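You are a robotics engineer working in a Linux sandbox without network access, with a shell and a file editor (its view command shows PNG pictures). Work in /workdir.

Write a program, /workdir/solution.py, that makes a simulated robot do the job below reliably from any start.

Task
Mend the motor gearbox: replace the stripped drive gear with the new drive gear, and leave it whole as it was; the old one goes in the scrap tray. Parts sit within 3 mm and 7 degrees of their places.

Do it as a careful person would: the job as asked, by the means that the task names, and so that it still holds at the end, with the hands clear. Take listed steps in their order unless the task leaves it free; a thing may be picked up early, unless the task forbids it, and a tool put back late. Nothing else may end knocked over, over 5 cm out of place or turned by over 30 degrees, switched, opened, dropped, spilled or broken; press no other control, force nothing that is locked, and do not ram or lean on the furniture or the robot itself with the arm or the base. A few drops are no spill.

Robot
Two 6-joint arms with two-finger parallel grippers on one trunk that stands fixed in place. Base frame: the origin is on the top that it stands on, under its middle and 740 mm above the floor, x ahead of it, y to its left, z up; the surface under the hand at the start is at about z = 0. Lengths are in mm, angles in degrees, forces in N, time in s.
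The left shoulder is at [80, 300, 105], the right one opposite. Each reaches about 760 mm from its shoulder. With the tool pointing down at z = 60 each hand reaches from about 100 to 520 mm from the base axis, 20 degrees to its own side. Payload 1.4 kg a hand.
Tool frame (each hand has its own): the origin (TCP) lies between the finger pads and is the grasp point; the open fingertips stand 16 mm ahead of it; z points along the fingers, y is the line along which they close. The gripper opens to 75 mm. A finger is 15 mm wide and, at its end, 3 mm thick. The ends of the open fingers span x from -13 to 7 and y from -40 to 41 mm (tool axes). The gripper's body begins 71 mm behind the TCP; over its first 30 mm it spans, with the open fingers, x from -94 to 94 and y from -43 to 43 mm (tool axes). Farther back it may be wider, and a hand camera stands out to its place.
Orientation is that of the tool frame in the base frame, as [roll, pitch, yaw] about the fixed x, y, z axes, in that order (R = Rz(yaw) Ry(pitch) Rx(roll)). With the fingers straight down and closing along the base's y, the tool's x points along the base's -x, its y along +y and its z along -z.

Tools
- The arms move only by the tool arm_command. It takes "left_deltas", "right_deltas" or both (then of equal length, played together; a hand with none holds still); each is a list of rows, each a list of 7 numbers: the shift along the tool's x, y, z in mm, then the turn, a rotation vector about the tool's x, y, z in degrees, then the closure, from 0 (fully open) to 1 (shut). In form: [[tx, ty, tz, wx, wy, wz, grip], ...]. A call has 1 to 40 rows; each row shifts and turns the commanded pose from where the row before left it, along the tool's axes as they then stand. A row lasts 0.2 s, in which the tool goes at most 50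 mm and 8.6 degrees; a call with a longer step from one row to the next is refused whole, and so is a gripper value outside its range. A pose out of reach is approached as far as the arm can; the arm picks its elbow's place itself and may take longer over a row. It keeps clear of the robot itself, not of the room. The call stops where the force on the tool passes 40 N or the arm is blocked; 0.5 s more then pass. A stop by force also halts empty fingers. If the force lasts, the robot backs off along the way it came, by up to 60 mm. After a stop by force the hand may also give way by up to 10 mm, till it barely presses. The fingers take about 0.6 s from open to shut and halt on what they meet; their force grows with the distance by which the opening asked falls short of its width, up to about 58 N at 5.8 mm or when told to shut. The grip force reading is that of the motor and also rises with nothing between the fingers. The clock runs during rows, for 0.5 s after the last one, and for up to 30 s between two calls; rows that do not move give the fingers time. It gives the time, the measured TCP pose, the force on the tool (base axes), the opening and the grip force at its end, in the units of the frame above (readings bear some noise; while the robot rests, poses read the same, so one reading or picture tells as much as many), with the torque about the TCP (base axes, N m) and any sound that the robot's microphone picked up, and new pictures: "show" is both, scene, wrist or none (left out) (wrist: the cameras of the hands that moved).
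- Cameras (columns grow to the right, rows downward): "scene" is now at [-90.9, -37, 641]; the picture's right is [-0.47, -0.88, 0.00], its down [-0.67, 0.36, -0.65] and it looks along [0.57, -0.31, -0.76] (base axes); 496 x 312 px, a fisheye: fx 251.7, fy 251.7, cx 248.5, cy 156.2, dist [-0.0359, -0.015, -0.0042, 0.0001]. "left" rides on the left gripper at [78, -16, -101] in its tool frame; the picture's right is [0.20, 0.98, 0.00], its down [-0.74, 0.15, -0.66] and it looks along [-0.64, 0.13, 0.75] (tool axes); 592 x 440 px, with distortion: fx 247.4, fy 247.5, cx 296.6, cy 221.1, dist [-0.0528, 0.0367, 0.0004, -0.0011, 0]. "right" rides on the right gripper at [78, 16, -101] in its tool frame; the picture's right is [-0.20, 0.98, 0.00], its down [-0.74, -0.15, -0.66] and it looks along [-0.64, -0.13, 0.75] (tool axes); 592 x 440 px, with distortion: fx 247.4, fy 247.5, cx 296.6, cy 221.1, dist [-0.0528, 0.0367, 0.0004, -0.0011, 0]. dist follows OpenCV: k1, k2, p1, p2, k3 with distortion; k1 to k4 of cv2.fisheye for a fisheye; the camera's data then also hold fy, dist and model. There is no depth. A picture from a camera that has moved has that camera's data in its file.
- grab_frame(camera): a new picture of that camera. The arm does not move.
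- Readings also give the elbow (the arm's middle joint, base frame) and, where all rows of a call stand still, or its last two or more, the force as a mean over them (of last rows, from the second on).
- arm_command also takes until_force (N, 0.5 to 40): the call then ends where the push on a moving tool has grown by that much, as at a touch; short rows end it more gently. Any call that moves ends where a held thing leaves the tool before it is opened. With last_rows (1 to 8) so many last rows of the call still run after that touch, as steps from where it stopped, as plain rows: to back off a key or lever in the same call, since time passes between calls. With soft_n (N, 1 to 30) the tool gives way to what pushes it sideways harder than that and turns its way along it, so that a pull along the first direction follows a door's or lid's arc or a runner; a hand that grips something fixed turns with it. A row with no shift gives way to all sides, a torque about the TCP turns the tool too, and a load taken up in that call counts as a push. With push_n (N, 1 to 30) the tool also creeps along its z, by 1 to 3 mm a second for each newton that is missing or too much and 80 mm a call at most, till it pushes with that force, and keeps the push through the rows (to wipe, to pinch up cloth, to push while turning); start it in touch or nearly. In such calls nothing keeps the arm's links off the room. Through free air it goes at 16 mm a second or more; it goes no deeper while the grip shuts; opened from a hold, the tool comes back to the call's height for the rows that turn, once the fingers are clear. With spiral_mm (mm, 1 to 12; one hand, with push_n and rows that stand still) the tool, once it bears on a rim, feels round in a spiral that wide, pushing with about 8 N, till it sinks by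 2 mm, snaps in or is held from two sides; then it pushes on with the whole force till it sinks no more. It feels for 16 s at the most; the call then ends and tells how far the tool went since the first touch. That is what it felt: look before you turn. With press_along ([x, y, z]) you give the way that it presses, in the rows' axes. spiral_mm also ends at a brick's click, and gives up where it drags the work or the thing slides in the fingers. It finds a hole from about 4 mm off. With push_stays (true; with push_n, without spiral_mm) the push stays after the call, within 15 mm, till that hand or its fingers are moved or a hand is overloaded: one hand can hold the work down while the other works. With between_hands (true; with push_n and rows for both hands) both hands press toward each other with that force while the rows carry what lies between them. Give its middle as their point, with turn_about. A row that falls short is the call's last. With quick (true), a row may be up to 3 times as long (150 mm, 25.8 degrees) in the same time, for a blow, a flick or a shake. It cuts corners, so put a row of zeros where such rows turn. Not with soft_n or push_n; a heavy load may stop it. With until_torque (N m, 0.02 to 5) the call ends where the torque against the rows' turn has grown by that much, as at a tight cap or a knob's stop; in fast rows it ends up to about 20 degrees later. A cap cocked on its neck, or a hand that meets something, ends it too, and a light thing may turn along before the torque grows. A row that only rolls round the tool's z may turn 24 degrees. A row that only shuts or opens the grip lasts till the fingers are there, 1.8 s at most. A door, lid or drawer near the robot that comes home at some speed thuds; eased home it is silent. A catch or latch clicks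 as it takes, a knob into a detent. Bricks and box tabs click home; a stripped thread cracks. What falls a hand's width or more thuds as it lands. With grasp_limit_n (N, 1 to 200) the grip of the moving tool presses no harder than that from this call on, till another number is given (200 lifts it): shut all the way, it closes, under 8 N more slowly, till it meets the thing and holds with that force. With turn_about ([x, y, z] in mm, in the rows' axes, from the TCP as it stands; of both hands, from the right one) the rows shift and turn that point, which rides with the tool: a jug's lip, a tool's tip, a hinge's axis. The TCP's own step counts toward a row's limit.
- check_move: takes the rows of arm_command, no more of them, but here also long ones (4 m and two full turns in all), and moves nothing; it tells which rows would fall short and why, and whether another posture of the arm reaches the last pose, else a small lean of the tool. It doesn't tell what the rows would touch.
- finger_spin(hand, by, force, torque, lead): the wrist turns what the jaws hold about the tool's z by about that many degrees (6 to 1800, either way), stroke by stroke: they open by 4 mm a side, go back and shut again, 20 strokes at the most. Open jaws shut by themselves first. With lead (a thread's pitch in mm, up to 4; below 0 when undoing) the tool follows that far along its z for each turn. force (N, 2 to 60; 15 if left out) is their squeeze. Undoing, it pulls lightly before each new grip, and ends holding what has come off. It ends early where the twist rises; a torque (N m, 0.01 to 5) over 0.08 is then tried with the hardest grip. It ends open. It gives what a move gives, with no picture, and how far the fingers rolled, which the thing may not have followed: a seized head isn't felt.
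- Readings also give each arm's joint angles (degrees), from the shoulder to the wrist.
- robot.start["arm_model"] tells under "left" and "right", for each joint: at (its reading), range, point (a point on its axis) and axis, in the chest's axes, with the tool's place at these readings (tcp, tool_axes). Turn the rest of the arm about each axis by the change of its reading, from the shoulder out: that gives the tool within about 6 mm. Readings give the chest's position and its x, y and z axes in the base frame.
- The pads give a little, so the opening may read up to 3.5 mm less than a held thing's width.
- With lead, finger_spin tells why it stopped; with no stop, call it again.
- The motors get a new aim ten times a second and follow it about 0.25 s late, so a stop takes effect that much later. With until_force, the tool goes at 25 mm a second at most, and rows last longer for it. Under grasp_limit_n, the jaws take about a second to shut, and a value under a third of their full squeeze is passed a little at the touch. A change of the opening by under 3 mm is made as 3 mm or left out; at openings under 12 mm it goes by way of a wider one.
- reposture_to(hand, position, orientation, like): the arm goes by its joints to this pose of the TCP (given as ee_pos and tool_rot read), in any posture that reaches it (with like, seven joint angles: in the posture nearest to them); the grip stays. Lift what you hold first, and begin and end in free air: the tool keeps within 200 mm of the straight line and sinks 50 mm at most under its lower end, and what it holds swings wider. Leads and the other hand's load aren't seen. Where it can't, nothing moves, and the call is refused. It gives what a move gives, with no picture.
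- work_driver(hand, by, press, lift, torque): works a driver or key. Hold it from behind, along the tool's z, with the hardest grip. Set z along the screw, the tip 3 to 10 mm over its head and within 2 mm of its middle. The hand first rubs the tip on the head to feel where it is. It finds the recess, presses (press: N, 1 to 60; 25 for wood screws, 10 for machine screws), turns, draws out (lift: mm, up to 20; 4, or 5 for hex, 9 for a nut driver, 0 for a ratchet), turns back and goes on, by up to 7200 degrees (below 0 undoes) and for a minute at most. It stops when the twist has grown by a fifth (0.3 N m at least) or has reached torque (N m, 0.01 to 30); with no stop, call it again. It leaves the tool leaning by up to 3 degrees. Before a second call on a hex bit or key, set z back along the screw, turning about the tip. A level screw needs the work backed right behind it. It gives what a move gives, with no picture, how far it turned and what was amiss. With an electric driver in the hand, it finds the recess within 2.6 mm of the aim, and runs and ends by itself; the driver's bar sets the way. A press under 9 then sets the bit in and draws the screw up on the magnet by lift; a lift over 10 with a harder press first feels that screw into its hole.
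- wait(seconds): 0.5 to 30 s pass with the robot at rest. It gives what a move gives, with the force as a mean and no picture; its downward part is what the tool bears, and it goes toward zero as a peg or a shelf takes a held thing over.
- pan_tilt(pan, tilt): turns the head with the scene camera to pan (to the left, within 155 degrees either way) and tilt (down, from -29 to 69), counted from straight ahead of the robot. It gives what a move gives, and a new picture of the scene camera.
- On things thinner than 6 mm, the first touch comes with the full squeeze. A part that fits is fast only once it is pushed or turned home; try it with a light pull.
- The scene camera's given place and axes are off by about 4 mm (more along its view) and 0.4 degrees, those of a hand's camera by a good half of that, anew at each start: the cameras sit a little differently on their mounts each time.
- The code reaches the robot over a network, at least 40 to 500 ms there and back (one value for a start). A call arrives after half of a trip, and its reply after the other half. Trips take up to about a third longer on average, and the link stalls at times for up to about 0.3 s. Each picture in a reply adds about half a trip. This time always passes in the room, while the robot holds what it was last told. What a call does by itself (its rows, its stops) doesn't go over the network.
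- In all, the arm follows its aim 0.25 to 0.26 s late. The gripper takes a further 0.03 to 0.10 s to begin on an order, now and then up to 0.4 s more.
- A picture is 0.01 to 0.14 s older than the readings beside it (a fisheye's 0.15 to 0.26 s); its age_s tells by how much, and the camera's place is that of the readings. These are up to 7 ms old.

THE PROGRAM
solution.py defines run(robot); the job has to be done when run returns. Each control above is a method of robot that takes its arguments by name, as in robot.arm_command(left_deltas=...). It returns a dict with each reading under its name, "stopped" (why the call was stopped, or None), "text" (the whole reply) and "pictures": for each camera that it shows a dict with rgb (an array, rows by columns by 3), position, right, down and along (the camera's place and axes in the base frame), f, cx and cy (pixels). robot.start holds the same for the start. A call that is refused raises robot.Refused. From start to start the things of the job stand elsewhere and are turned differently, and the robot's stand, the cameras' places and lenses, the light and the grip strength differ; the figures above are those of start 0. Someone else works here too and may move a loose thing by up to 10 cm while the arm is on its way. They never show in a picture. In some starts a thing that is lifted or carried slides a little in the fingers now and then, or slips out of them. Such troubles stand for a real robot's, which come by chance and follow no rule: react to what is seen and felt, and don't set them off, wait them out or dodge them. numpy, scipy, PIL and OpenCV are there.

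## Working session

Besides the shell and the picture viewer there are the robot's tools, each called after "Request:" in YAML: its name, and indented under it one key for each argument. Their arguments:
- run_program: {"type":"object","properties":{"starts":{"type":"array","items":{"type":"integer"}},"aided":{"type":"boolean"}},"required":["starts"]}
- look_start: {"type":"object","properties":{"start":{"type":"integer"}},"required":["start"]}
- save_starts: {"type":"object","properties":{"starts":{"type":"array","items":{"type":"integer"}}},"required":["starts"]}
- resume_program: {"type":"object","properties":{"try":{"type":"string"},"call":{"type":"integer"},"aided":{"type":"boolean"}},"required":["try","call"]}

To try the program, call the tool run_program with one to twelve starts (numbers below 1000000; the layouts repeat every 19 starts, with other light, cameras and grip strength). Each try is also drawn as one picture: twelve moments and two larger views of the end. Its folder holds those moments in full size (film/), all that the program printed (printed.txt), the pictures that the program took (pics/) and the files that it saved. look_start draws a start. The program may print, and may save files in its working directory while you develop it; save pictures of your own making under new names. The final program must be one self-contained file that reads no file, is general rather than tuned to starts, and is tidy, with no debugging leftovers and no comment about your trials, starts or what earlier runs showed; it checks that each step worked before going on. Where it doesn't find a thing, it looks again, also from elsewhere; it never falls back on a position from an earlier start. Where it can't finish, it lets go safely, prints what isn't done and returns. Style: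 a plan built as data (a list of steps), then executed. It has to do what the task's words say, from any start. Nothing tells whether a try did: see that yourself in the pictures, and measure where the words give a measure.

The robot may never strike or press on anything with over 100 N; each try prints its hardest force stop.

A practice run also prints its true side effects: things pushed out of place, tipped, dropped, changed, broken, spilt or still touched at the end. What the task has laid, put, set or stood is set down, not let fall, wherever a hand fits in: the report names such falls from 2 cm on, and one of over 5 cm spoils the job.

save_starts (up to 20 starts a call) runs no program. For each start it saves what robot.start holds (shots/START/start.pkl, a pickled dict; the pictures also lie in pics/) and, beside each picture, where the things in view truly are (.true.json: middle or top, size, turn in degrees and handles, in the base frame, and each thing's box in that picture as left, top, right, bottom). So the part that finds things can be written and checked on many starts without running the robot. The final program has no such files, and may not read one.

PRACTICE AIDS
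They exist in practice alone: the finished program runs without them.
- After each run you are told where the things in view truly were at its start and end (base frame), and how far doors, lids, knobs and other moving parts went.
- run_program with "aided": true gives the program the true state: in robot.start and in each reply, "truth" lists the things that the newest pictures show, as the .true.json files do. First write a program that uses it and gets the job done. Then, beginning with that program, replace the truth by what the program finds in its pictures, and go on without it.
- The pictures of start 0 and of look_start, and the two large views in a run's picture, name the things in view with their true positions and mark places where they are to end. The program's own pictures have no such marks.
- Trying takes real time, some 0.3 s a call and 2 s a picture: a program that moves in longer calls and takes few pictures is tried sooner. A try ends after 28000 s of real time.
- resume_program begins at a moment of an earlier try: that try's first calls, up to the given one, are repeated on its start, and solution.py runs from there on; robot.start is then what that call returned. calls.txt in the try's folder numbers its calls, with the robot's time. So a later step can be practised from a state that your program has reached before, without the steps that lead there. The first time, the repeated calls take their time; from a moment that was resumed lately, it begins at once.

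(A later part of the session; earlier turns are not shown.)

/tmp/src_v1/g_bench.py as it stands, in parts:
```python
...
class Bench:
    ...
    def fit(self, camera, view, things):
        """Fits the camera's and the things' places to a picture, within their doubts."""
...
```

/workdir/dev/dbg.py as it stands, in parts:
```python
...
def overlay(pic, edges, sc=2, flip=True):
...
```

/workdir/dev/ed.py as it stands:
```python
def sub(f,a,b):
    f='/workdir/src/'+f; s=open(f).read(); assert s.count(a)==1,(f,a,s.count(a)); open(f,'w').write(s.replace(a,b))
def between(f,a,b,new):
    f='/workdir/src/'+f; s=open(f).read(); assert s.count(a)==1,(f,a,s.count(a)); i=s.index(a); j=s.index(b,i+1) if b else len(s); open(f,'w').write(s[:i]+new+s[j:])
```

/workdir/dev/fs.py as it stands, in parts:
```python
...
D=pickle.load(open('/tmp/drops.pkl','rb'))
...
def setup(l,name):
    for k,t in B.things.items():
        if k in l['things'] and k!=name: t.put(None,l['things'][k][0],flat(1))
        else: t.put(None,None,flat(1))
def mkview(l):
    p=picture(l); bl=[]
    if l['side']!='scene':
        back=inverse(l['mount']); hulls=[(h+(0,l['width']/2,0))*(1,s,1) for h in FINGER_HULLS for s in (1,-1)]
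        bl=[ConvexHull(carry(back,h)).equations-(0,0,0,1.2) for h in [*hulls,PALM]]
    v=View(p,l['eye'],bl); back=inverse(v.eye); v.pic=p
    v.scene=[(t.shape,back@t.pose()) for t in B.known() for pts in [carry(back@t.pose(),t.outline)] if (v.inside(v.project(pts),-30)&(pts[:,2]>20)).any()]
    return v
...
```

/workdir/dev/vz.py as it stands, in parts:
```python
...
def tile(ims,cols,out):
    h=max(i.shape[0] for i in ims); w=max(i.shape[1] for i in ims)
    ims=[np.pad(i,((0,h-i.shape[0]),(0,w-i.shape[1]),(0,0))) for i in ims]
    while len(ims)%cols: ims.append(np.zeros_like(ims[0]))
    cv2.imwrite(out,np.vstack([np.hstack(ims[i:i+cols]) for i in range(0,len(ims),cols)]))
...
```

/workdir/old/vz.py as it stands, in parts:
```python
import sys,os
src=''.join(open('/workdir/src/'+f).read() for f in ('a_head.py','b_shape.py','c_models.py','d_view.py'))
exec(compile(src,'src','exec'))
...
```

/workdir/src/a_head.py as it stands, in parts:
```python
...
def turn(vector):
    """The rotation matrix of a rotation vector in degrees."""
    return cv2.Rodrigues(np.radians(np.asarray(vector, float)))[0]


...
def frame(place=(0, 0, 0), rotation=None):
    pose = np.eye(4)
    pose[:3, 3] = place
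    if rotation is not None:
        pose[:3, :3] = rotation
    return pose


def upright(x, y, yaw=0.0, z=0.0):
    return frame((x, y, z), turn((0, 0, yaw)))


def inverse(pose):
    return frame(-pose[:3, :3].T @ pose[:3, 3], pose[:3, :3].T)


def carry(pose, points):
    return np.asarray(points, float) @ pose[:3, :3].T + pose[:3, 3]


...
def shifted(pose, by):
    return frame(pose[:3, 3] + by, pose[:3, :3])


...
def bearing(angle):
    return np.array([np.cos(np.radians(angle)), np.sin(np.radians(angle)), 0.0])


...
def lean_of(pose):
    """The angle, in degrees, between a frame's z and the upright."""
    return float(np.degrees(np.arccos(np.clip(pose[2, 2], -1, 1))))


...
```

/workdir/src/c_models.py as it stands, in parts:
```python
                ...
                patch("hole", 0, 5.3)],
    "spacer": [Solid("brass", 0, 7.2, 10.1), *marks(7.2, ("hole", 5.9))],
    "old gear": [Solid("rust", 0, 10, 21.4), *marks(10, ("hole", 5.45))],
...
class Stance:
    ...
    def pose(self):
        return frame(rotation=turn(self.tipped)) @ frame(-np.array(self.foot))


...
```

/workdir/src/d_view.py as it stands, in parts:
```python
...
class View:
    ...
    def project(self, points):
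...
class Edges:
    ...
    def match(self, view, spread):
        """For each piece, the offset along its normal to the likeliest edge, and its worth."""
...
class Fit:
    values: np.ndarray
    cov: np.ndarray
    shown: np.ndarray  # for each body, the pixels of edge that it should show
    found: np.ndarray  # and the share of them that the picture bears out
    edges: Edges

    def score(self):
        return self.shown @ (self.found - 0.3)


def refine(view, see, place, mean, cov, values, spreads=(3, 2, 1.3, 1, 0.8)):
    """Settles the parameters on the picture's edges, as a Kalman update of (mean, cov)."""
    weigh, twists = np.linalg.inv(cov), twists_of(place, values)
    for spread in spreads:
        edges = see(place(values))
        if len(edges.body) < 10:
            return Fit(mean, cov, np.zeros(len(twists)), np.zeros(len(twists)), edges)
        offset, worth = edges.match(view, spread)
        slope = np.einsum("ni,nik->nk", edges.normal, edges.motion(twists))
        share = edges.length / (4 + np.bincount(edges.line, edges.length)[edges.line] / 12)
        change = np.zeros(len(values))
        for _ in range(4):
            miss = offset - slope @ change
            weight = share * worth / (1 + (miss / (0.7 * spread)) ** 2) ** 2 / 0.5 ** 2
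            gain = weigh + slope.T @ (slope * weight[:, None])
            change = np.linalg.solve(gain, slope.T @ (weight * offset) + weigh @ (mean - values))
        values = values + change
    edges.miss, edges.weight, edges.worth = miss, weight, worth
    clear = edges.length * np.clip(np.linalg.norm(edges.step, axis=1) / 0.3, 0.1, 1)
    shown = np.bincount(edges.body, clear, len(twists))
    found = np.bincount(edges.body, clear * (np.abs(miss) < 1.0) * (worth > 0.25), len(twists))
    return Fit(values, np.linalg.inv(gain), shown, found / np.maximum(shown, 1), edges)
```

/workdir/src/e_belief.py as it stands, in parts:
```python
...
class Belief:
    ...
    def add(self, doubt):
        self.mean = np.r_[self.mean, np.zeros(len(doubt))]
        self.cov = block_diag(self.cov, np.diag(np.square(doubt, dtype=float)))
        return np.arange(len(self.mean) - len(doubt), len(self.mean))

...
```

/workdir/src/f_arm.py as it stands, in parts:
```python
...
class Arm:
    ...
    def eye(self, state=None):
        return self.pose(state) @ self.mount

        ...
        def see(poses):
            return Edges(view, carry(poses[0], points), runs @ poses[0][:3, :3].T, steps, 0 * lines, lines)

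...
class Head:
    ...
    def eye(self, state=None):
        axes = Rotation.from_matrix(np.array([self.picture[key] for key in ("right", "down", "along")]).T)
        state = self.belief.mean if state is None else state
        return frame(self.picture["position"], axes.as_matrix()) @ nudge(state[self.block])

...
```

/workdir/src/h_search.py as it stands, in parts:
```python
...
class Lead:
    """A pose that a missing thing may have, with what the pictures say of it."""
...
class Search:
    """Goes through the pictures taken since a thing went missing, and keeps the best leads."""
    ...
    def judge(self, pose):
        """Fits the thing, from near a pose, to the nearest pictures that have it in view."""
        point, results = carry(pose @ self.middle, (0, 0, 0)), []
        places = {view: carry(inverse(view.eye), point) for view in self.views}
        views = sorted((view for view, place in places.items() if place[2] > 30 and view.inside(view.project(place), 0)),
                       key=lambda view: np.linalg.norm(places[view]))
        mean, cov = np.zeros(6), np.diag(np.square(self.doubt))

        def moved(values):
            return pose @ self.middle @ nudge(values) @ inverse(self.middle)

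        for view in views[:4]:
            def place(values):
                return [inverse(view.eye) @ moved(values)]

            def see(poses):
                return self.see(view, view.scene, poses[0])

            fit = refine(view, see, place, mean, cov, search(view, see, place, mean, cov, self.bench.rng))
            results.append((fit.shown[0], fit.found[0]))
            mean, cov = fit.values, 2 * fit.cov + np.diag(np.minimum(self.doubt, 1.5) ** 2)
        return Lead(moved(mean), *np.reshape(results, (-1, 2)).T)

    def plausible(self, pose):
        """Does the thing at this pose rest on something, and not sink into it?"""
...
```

```bash
cd /workdir/dev; export OMP_NUM_THREADS=1; (python fs.py 'i%2==0' > /tmp/a.txt 2>&1 &  python fs.py 'i%2==1' > /tmp/b.txt 2>&1; wait) > /dev/null 2>&1 &
sleep 5
```

```text
(no output)
```

```bash
sleep 420; sort -n /tmp/a.txt /tmp/b.txt | cut -c1-200
```

```text
0 0 coil [52. 60. 27.] 90 ----- 30s MISS | false [ 524. -433.   32.] 0.7 [0.41][142]
1 0 armature [402. 339.  18.] 90 00000 64s TRUE 2.4/0 28.0 [0.86 0.81 0.79 0.94][346 262 266  42] | false [36. 60. 16.] -0.1 [0.34][134]
2 0 cover [447. 384.  28.] 90 -0111 45s TRUE 1.5/1 6.1 [0.33 0.64 0.48 0.57][246  81 301  47] | false [372. 490.  32.] 12.7 [0.77 0.72 0.   0.33][462 206  22  47]
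3 0 bearing [446.  89.   4.] 180 -0010 38s TRUE 1.5/3 11.6 [0.96 0.68 0.   0.  ][178 104   0   0] | false [389. -39.  34.] 10.9 [0.95 0.8  0.   0.36][150  58   0  21]
4 0 ratchet [426. 328.  16.] 90 ----- 42s MISS | false [ 131. -328.   14.] 1.7 [0.57][61]
5 0 spacer [337. 260.   4.] 0 00000 31s TRUE 1.2/3 19.2 [0.87 0.85 0.86 1.  ][121 123 121  12] | false [341. 471.  18.] 6.9 [0.86 0.   0.   0.9 ][71  0  0 22]
6 0 old gear [289. -58.  11.] 162 00000 31s TRUE 2.0/1 16.2 [0.48 0.53 0.83 0.97][305 279 211  40] | false [376. -82.  23.] 4.5 [0.61 0.63 0.44 0.22][136  45  59  82]
7 1 coil [274. 493.  35.] 0 00000 35s TRUE 1.3/2 15.4 [0.57 0.62 0.52 0.43][447 494 491 222] | false [ 326. -487.   38.] 1.7 [0.5][126]
8 1 armature [375. 213.  18.] 90 --000 50s TRUE 1.2/0 14.7 [0.67 0.62 0.77][363 257 107] | false [516.  69.  19.] -1.6 [0.29 0.41 0.23][290  70  81]
9 1 cover [603. 504.  28.] 90 --000 43s TRUE 3.7/2 6.5 [0.4  0.77 0.67 0.51][199  19  47 113] | false [496.   0.  35.] 1.0 [0.52 0.   0.09][211   0  34]
10 1 bearing [372. 212.  38.] 1 ----- 42s MISS | false [351. 542.  20.] 5.2 [0.97 0.   0.22][93  0 37]
11 1 ratchet [443. 270.   5.] 180 -0000 48s TRUE 2.6/2 15.7 [0.75 0.87 0.83 0.  ][146 121 112   0] | false [322. -50.  35.] 2.5 [0.51 0.32 0.53][80 57 53]
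12 1 spacer [366. 244.   4.] 180 00000 34s TRUE 3.9/3 16.0 [0.85 0.82 0.85 0.32][130 123 113  63] | false [373. 517.  19.] 3.8 [0.52 0.   0.   0.83][77  0  0 23]
13 1 old gear [406.  16.   5.] 0 00000 36s TRUE 0.5/4 23.2 [0.82 0.77 0.75 0.75][200 194 194 164] | false [ 407. -207.   24.] 1.4 [0.49 0.3  0.   0.  ][196 127   0   0]
14 1 new gear [362.  22.  16.] 32 --000 37s TRUE 1.5/0 20.6 [0.84 0.8  0.79 0.79][121 118 127 143] | false [406.  15.   5.] 16.2 [0.71 0.75 0.75 0.69][129 116 113 112]
15 2 coil [304. 445.  35.] 0 00000 39s TRUE 1.6/3 13.9 [0.52 0.58 0.53 0.42][491 487 488 245] | false [292.  60.  41.] 0.0 [0.][0]
16 2 armature [114. 181.  18.] 90 ---00 57s TRUE 1.1/0 10.1 [0.61 0.76][440 126] | false [586. 118.  69.] 0.0 [0. 0. 0. 0.][0 0 0 0]
17 2 cover [326. 293.  37.] 90 00000 53s TRUE 1.3/0 19.1 [0.68 0.65 0.53 0.  ][578 602 443   0] | false [634. 134.  28.] 0.0 [0. 0. 0. 0.][0 0 0 0]
18 2 bearing [308. 149.   4.] 0 00000 43s TRUE 1.2/4 25.7 [0.99 0.97 0.93 0.65][152 150 149 103] | false [320. 490.  21.] 2.4 [0.87 0.   0.02][73  0 37]
19 2 ratchet [377. -57.  14.] 0 02100 44s TRUE 0.5/2 12.7 [0.85 0.62 0.   0.77][182 114   0  51] | false [309. 150.   3.] 9.1 [0.77 0.44 0.48 0.51][137 179 129  88]
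20 2 spacer [363. 261.  13.] 0 ----- 31s MISS | false [363. 517.   6.] 3.4 [0.77 0.   0.   0.92][15  0  0  9]
21 2 old gear [ 344. -257.    9.] 0 00000 34s TRUE 1.7/4 10.4 [0.61 0.72 0.52 0.  ][162 158 206   0] | false [421. -92.  17.] 4.2 [0.47 0.   0.   0.68][144   0   0  73]
22 2 new gear [372. 115.   5.] 180 00000 33s TRUE 1.9/1 24.9 [0.75 0.96 0.97 0.96][181 153  90  99] | false [231.  46.  49.] 3.3 [0.   0.83 0.   0.32][  0  57   0 123]
23 3 coil [562. 721.  26.] 180 ----- 34s MISS | false [ 522. -435.   33.] 0.6 [0.4][143]
24 3 armature [319. 250.  18.] 90 -0000 58s TRUE 1.2/1 19.7 [0.69 0.71 0.69 0.73][203 381 131 110] | false [435. 639.  72.] 0.5 [0.  0.  0.4][ 0  0 86]
25 3 cover [232. 622.  28.] 90 00000 37s TRUE 2.9/0 16.1 [0.84 0.8  0.63 0.64][211 143  52  33] | false [434. 122.  66.] 4.3 [0.63 0.04][426  25]
26 3 bearing [337. 282.   4.] 180 10000 39s TRUE 0.4/5 18.3 [0.75 0.65 0.97 0.48][176 170 163  82] | false [335. 556.  20.] 12.4 [0.95 0.96 0.   0.24][153  83   0  23]
27 3 ratchet [350. 332.  14.] 0 00000 43s TRUE 0.3/3 16.1 [0.79 0.75 0.64 0.4 ][183 196 197  96] | false [638. 263.  14.] 3.6 [0.73 0.   0.   0.  ][86  0  0  0]
28 3 spacer [325. 328.  17.] 31 -3112 32s TRUE 1.6/5 6.6 [0.32 0.61 0.73 0.3 ][132 133 124  60] | false [358. 486.  13.] 9.2 [0.9  0.87 0.37 0.  ][83 58 25  0]
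29 3 old gear [ 707. -267.    5.] 0 ----- 29s MISS | false [288. 209.  27.] 1.6 [0.   0.59][ 0 45]
```

```bash
cd /workdir/dev; export OMP_NUM_THREADS=1; cat > fv.py <<'E'
from fs import *
ims=[]
for i in map(int,sys.argv[1:]):
    d=D[i]; name=d['name']; setup(d['looks'][-1],name); S=Search(B,B.things[name])
    for l in d['looks'][1:]: S.add(mkview(l))
    for L in S.leads[:2]:
        c=(L.pose@S.middle)[:3,3]; print(i,name,c.round(),lean_of(L.pose),L.score(),L.found,L.shown)
        vs=sorted(S.views,key=lambda v:np.linalg.norm(v.eye[:3,3]-c))[:4]
        for v in vs:
            e=S.see(v,v.scene,inverse(v.eye)@L.pose); px=v.project(carry(inverse(v.eye),c)); r=int(B.things[name].radius*2*250/np.linalg.norm(v.eye[:3,3]-c))+5
            if len(e.body): e.miss,e.worth=e.match(v,1.5)
            im=overlay(v.pic,e,4,False); ims.append(cv2.resize(cv2.getRectSubPix(im,(8*r,8*r),tuple(px*4)),(220,220)))
tile(ims,8,'/tmp/m.png')
E
python fv.py 2 3 26 28
```

```text
2 cover [651. 309.  43.] 58.902968601759575 2.1830457163528494 [0.51 0.   0.   0.  ] [192.68   0.     0.     0.  ]
2 cover [423. 140.  53.] 69.23559228118657 -0.3340181203691622 [0.63 0.   0.43 0.06] [133.74  36.28  80.02  56.22]
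3 bearing [446.  90.   5.] 2.4684641171197206 11.751755913915243 [0.96 0.7  0.   0.  ] [178.42 103.57   0.     0.  ]
3 bearing [388. -34.  36.] 47.86505708657732 11.034963809025658 [0.96 0.77 0.   0.41] [158.88  55.77   0.    21.19]
26 bearing [337. 282.   4.] 4.489130283399137 18.043011672663827 [0.74 0.64 0.97 0.47] [177.03 170.63 164.22  82.65]
26 bearing [338. 568.  13.] 37.7530173512277 10.38091982884281 [0.96 0.95 0.   0.35] [99.97 51.36  0.   26.19]
28 spacer [358. 486.  14.] 59.968426406955274 9.432011183348934 [0.91 0.88 0.37 0.  ] [87.8  61.12 25.11  0.  ]
28 spacer [326. 329.  16.] 26.774508458959684 9.195879689709741 [0.61 0.59 0.69 0.3 ] [135.84 132.94 123.34  59.2 ]
```

View /tmp/m.png

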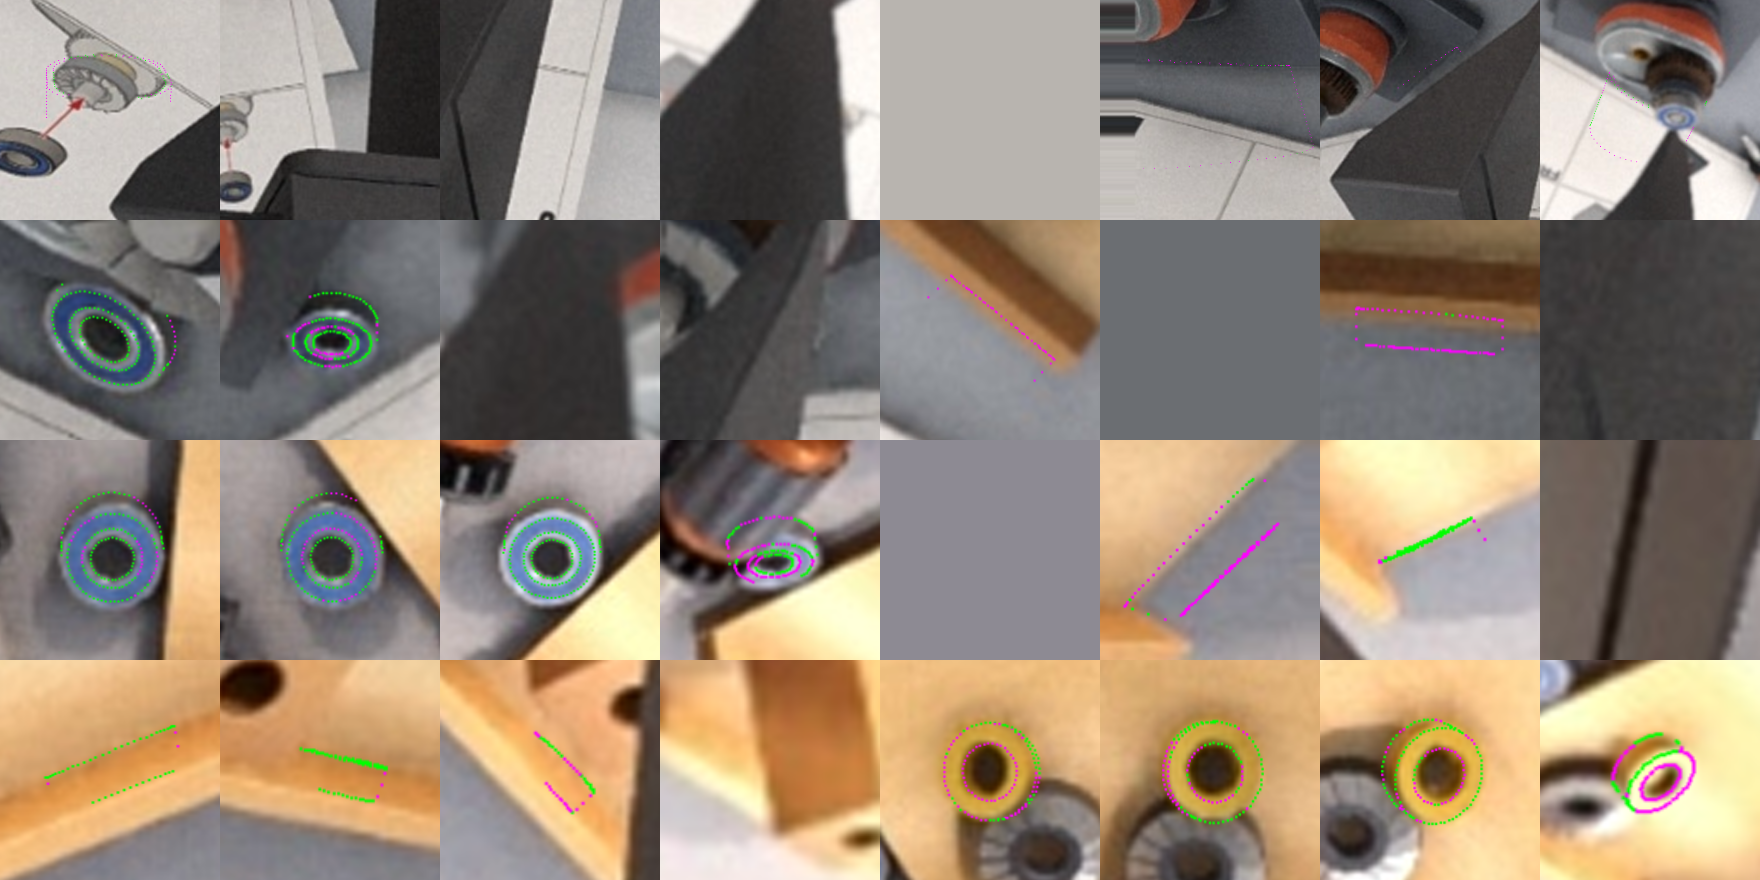

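```bash
cd /workdir/dev; export OMP_NUM_THREADS=1; pkill -f fs.py; sort -n /tmp/a.txt /tmp/b.txt | cut -c1-170 | tail -n +31; python - <<'E'
from ed import *
sub('c_models.py','("hole", 5.9)','("hole", 5.2)')
between('d_view.py','''    edges.miss, edges.weight, edges.worth = miss''',None,'''    clear = edges.length * np.clip(np.linalg.norm(edges.step, axis=1) / 0.3, 0.1, 1)
    met = clear * (np.abs(miss) < 1.0) * (worth > 0.25)
    shown, found = (np.bincount(edges.body, lengths, len(twists)) for lengths in (clear, met))
    facing = 2 * (edges.normal @ np.array([bearing(angle)[:2] for angle in range(0, 180, 30)]).T) ** 2
    weakest = (clear @ facing).min(), (met @ facing / (clear @ facing + 1)).min()
    return Fit(values, np.linalg.inv(gain), shown, found / np.maximum(shown, 1), weakest)


''')
sub('d_view.py','''    edges: Edges

''','''    weakest: tuple  # these two for all bodies together, across the direction in which they are least

''')
sub('d_view.py','np.zeros(len(twists)), np.zeros(len(twists)), edges)','np.zeros(len(twists)), np.zeros(len(twists)), (0, 0))')
sub('h_search.py','results.append((fit.shown[0], fit.found[0]))','results.append(fit.weakest)')
E
cat > tp.py <<'E'
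# true poses of the dropped parts: fit from hypotheses at the true centre
from fs import *
out={}
for i,d in enumerate(D):
    if i%2!=int(sys.argv[1]): continue
    name=d['name']; setup(d['looks'][-1],name); S=Search(B,B.things[name]); S.views=[mkview(l) for l in d['looks'][1:]]; t=d['truth']; tr=np.array(t['centre'])
    S.doubt=(2,2,2,8,8,8 if name=='cover' else .02); best=None; H=[]
    if name=='cover': H=[upright(0,0,t['yaw']+y)@frame(rotation=turn((r,0,0))) for r in (t['tilt'],-t['tilt']) for y in (0,)] if t['tilt']>45 else [upright(0,0,t['yaw'])]
    elif t['tilt']<6 or t['tilt']>174: H=[frame(rotation=turn((t['tilt'],0,0)))]
    else: H=[frame(rotation=turn(t['tilt']*bearing(y))) for y in range(0,360,30)]
    Ls=[S.judge(shifted(h,tr-(h@S.middle)[:3,3])) for h in H]; L=max(Ls,key=Lead.score); out[i]=L.pose
    print(i,d['start'],name,t['tilt'],'%.1f'%np.linalg.norm((L.pose@S.middle)[:3,3]-tr),'%.0f'%lean_of(L.pose),'%.1f'%L.score(),L.found.round(2),L.shown.astype(int),S.plausible(L.pose),flush=True)
    if L.score()<3: del out[i]
pickle.dump(out,open('/tmp/tp%s.pkl'%sys.argv[1],'wb'))
E
(python tp.py 0 > /tmp/a.txt 2>&1 & python tp.py 1 > /tmp/b.txt 2>&1; wait); sort -n /tmp/a.txt /tmp/b.txt | sort -s -k3,3
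```

```text
30 3 new gear [374. 130.  72.] 0 00000 35s TRUE 2.0/1 15.1 [0.57 0.46 0.78 0.82][212 167 143 125] | false [352. 166. 101.] 3.1 [0.72 0.19 0.25 0.  ][341 240 134   0]
31 4 coil [134. 421.  28.] 90 ----- 35s MISS | false [124. 668.  25.] -0.9 [0.   0.28][  0 156]
32 4 armature [468. 231.  18.] 87 0-000 58s TRUE 2.9/1 13.9 [0.61 0.69 0.67 0.  ][407  95 276   0] | false [ 122. -321.   20.] 0.0 [0.   0.35][  0 111]
33 4 cover [345. 572.  29.] 90 10101 41s TRUE 3.7/2 2.6 [0.32 0.36 0.34 0.64][547 316 117 120] | false [489. 186.  41.] 6.2 [0.56 0.   0.48 0.34][467   0 179  22]
34 4 bearing [342. 266.  11.] 38 11000 37s TRUE 0.6/1 19.3 [0.84 0.81 0.65 0.67][176 164 148  98] | false [288. 529.  18.] 9.0 [0.91 0.93 0.   0.27][75 59  0 25]
35 4 ratchet [273. 250.   5.] 0 00000 42s TRUE 1.4/2 25.5 [0.97 0.78 0.96 1.  ][183 144 178  34] | false [28. 31. 15.] 2.4 [0.69][48]
36 4 spacer [380. 208.   4.] 0 30000 27s TRUE 0.5/2 15.7 [0.83 0.8  0.72 1.  ][122  99  88  14] | false [406. -28.   8.] 5.7 [0.62 0.89 0.84 0.  ][31 23 10  0]
37 4 old gear [378. -83.  23.] 26 00000 28s TRUE 1.1/0 16.8 [0.53 0.64 0.73 0.73][241 219 197 138] | false [453. 306.  18.] 1.1 [0.   0.   0.54][ 0  0 32]
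38 4 new gear [307.  37.  15.] 28 -0000 39s TRUE 1.1/1 17.4 [0.7  0.73 0.76 0.75][132 143 153  88] | false [435. 264.  27.] 0.0 [0.59 0.16 0.   0.31][ 82 107   0  27]
39 5 coil [294. 493.  35.] 0 00000 41s TRUE 1.6/1 22.6 [0.55 0.74 0.68 0.47][504 500 506 223] | false [469. 149.  37.] 0.9 [0.   0.44][  0 103]
40 5 armature [563. 324.  18.] 90 00000 77s TRUE 1.3/0 16.4 [0.61 0.67 0.71 0.54][222 230 219 147] | false [ 52. 336.  20.] -1.1 [0.25][118]
41 5 cover [370. 543.  29.] 171 ----- 57s MISS | false [  95. -329.   31.] 2.2 [0.53][150]
42 5 bearing [339. 296.  22.] 90 11000 54s TRUE 0.9/1 15.0 [0.84 0.65 0.8  0.  ][159 144 131   0] | false [140. 339.  12.] 11.3 [0.91 0.93 0.38][126  70  49]
43 5 ratchet [330. 268.  14.] 0 00000 58s TRUE 1.4/2 13.5 [0.6  0.65 0.69 0.49][193 201 202  38] | false [152. 279.  13.] 0.5 [0.57 0.1 ][86 41]
44 5 spacer [381. 133.  20.] 180 --000 38s TRUE 1.0/0 6.9 [0.89 0.67 0.   0.  ][ 44 105   0   0] | false [408. 480.  28.] 2.7 [0.59 0.   0.57][43  0 27]
45 5 old gear [402. -55.  22.] 90 00000 43s TRUE 1.2/1 15.8 [0.7  0.54 0.67 0.69][171 195 173 174] | false [501. 154.  18.] 3.1 [0.51 0.4  0.   0.  ][241 195   0   0]
47 6 coil [321. 449.  35.] 0 00000 35s TRUE 1.2/4 12.4 [0.46 0.53 0.58 0.42][492 482 477 241] | false [352.  80.  39.] -1.6 [0.   0.06][ 0 30]
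1 0 armature 90 2.1 90 21.3 [0.85 0.75 0.71 0.72] [306 202 216  18] True
8 1 armature 90 1.2 90 9.1 [0.53 0.53 0.74] [264 220  81] True
16 2 armature 90 0.6 90 8.0 [0.59 0.69] [326 120] True
24 3 armature 90 1.2 89 12.7 [0.57 0.62 0.64 0.64] [170 250  92  87] True
32 4 armature 87 2.6 88 7.3 [0.46 0.62 0.56 0.  ] [312  67 228   0] True
40 5 armature 90 1.2 90 12.2 [0.53 0.65 0.7  0.45] [207 186 167 115] True
48 6 armature 94 1.2 93 13.4 [0.73 0.45 0.32 0.76] [417 406 419 114] True
51 7 armature 94 1.1 92 13.5 [0.69 0.57 0.6  0.  ] [228 358 303   0] True
59 8 armature 92 1.6 91 8.8 [0.53 0.6  0.45 0.  ] [190 319 358   0] True
67 9 armature 90 2.2 90 19.2 [0.77 0.61 0.77 0.58] [297 174 205 124] True
75 13 armature 90 1.6 89 9.1 [0.53 0.46 0.6  0.41] [335 192 190 133] True
83 15 armature 90 1.4 89 5.1 [0.49 0.83 0.43] [218  22 101] True
3 0 bearing 180 1.1 178 9.6 [0.88 0.   0.65 0.  ] [156   0  91   0] True
10 1 bearing 1 0.9 3 17.6 [0.84 0.81 0.81 0.  ] [154 156 156   0] False
18 2 bearing 0 1.2 4 22.9 [0.97 0.94 0.88 0.58] [145 142 141  78] True
26 3 bearing 180 0.4 178 18.0 [0.7  0.64 0.99 0.39] [198 191 180  76] True
34 4 bearing 38 0.5 39 16.4 [0.84 0.79 0.6  0.64] [164 125  90  93] True
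42 5 bearing 90 1.0 91 6.0 [0.77 0.58 0.32 0.  ] [97 75 29  0] True
53 7 bearing 180 1.4 175 6.0 [0.76 0.   0.57 0.  ] [105   0  71   0] True
61 8 bearing 0 0.8 2 16.5 [0.87 0.86 0.82 0.  ] [166 133  67   0] True
69 9 bearing 0 0.1 3 22.6 [0.95 0.97 0.97 0.27] [153 149 151   1] True
77 13 bearing 180 0.3 175 13.9 [0.78 0.73 0.83 0.  ] [126 109 112   0] True
85 15 bearing 180 1.0 179 22.4 [0.67 0.75 0.81 0.77] [233 229 226 113] True
0 0 coil 90 1.2 96 2.0 [0.53] [123] True
7 1 coil 0 0.7 4 13.9 [0.52 0.55 0.6  0.39] [462 451 451 169] True
15 2 coil 0 1.6 4 11.6 [0.52 0.5  0.57 0.35] [458 452 460 189] True
23 3 coil 180 2.3 178 2.8 [0.53 0.   0.   0.  ] [235   0   0   0] True
31 4 coil 90 1.0 90 -1.7 [0.5  0.04] [62 90] True
39 5 coil 0 1.2 2 13.5 [0.57 0.62 0.48 0.39] [419 462 470 160] True
47 6 coil 0 1.0 4 7.6 [0.44 0.45 0.51 0.37] [452 464 457 182] True
50 7 coil 0 1.8 1 15.0 [0.51 0.64 0.58 0.37] [454 468 478 151] True
58 8 coil 0 1.4 3 10.8 [0.45 0.55 0.56 0.36] [440 408 423 174] True
66 9 coil 90 1.0 90 10.0 [0.59 0.61 0.34 0.51] [217 294 374 188] True
74 13 coil 176 2.0 175 3.6 [0.45 0.44 0.37 0.31] [362 374 375 207] True
82 15 coil 0 1.4 2 8.2 [0.43 0.53 0.5  0.32] [472 427 387 158] True
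2 0 cover 90 1.6 90 5.1 [0.69 0.41 0.6  0.34] [61 64 60 40] True
9 1 cover 90 3.1 91 4.8 [0.56 0.   0.64 0.47] [ 91   0  25 113] True
17 2 cover 90 1.4 90 11.0 [0.61 0.65 0.5  0.  ] [206 294 208   0] True
25 3 cover 90 2.6 90 9.7 [0.79 0.75 0.43 0.49] [105  93  45  31] True
33 4 cover 90 1.6 91 -3.7 [0.22 0.25 0.25 0.3 ] [165 108  55  24] True
41 5 cover 171 1.3 169 7.5 [0.59 0.53 0.29 0.51] [388 189  56  32] True
49 6 cover 90 0.9 91 13.8 [0.64 0.74 0.49 0.58] [144 190 260 132] True
52 7 cover 0 2.3 1 23.2 [0.62 0.9  0.82 0.66] [279 203 261 111] True
60 8 cover 164 3.8 163 17.5 [0.76 0.66 0.6  0.  ] [282 497 380  13] True
68 9 cover 20 1.7 19 24.4 [0.84 0.87 0.79 0.62] [243 212 218 107] True
76 13 cover 180 1.9 178 11.7 [0.59 0.62 0.55 0.26] [377 297 270  92] True
84 15 cover 68 6.1 56 -7.1 [0.34 0.11 0.07 0.12] [150 151 125  14] False
14 1 new gear 32 1.3 32 13.6 [0.75 0.61 0.68 0.72] [ 71  75 108 138] True
22 2 new gear 180 2.1 179 18.5 [0.68 0.92 0.89 0.89] [113 117  60  76] True
30 3 new gear 0 2.1 1 8.9 [0.39 0.44 0.68 0.75] [191 148 115  84] True
38 4 new gear 28 1.2 29 13.6 [0.65 0.68 0.74 0.65] [ 99 117 146  64] True
46 5 new gear 31 0.9 31 14.9 [0.7  0.74 0.71 0.6 ] [114 160 132  64] True
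57 7 new gear 0 1.2 1 23.4 [0.92 0.91 0.86 0.93] [109 117 110 112] True
65 8 new gear 0 2.1 0 22.4 [0.85 0.83 0.92 0.91] [135 129 106  90] True
73 9 new gear 0 2.5 1 23.4 [0.84 0.82 0.92 0.91] [135 125 117 129] True
81 13 new gear 4 0.8 8 -1.2 [0.05 0.48 0.   0.  ] [29 11  0  0] True
89 15 new gear 0 0.8 0 19.6 [0.76 0.93 0.78 0.77] [112  50 168 171] True
6 0 old gear 162 1.9 161 12.0 [0.37 0.55 0.78 0.94] [210 237 181  21] True
13 1 old gear 0 0.6 4 18.8 [0.77 0.72 0.65 0.69] [183 175 175 145] True
21 2 old gear 0 3.2 16 2.1 [0.44 0.47 0.29 0.  ] [199 183 181   0] True
29 3 old gear 0 1.0 4 5.8 [0.82 0.   0.   0.62] [81  0  0 33] True
37 4 old gear 26 1.0 26 11.2 [0.41 0.6  0.67 0.68] [230 189 152  71] True
45 5 old gear 90 1.0 91 10.5 [0.65 0.53 0.59 0.65] [ 75 146 120 108] True
56 7 old gear 180 0.8 177 18.6 [0.65 0.64 0.73 0.63] [243 230 202 220] True
64 8 old gear 0 1.1 4 22.4 [0.86 0.8  0.61 0.81] [208 173 167 161] True
72 9 old gear 0 3.1 3 19.6 [0.78 0.67 0.76 0.67] [222 184 158 128] True
80 13 old gear 0 0.8 4 10.1 [0.57 0.56 0.41 0.63] [228 226 223  95] True
88 15 old gear 160 1.8 160 21.0 [0.61 0.67 0.77 0.8 ] [237 229 204 176] True
4 0 ratchet 90 5.7 87 -1.6 [0.19 0.28 0.33 0.  ] [63 18 34  0] True
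11 1 ratchet 180 1.4 178 10.3 [0.59 0.75 0.67 0.  ] [140 113 103   0] True
19 2 ratchet 0 0.4 2 7.4 [0.7  0.52 0.   0.67] [122  59   0  43] True
27 3 ratchet 0 0.3 3 12.5 [0.73 0.7  0.55 0.31] [193 189 192  61] True
35 4 ratchet 0 1.5 2 19.3 [0.68 0.89 0.94 0.91] [138 152 136  10] True
43 5 ratchet 0 1.2 2 8.3 [0.55 0.53 0.56 0.37] [188 196 195  15] True
54 7 ratchet 171 0.3 172 16.8 [0.77 0.81 0.85 0.53] [143 132 108  44] True
62 8 ratchet 90 0.9 89 2.0 [0.78] [20] True
70 9 ratchet 2 0.6 3 13.6 [0.62 0.77 0.74 0.  ] [150 163 162   0] True
78 13 ratchet 0 0.5 3 16.4 [0.74 0.72 0.74 0.43] [196 193 194  18] True
86 15 ratchet 126 3.0 123 11.8 [0.57 0.88 0.68 0.81] [119  21 109  55] True
5 0 spacer 0 1.4 2 17.2 [0.84 0.87 0.89 0.77] [113 112 111   3] True
12 1 spacer 180 4.1 178 14.5 [0.8  0.79 0.9  0.23] [118 115 108  52] True
20 2 spacer 0 2.7 3 -7.1 [0.38 0.02 0.   0.32] [115 113 111  36] True
28 3 spacer 31 5.4 28 10.2 [0.58 0.67 0.66 0.45] [122 122 119  48] True
36 4 spacer 0 0.5 1 12.9 [0.75 0.77 0.71 0.87] [111  93  79   6] True
44 5 spacer 180 0.6 179 4.8 [0.82 0.56 0.   0.  ] [34 95  0  0] True
55 7 spacer 180 0.5 179 19.6 [0.88 0.89 0.89 0.7 ] [116 112 108  50] True
63 8 spacer 0 1.5 0 8.1 [0.7  0.76 0.41] [ 93 106  45] True
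71 9 spacer 0 0.9 1 -3.6 [0.   0.07 0.45 0.  ] [53 35 41  0] True
79 13 spacer 90 0.8 88 -0.1 [0.42 0.36 0.   0.2 ] [79 57  0 31] True
87 15 spacer 0 6.9 2 10.4 [0.73 0.66 0.88 0.07] [116 115 115  89] True
```

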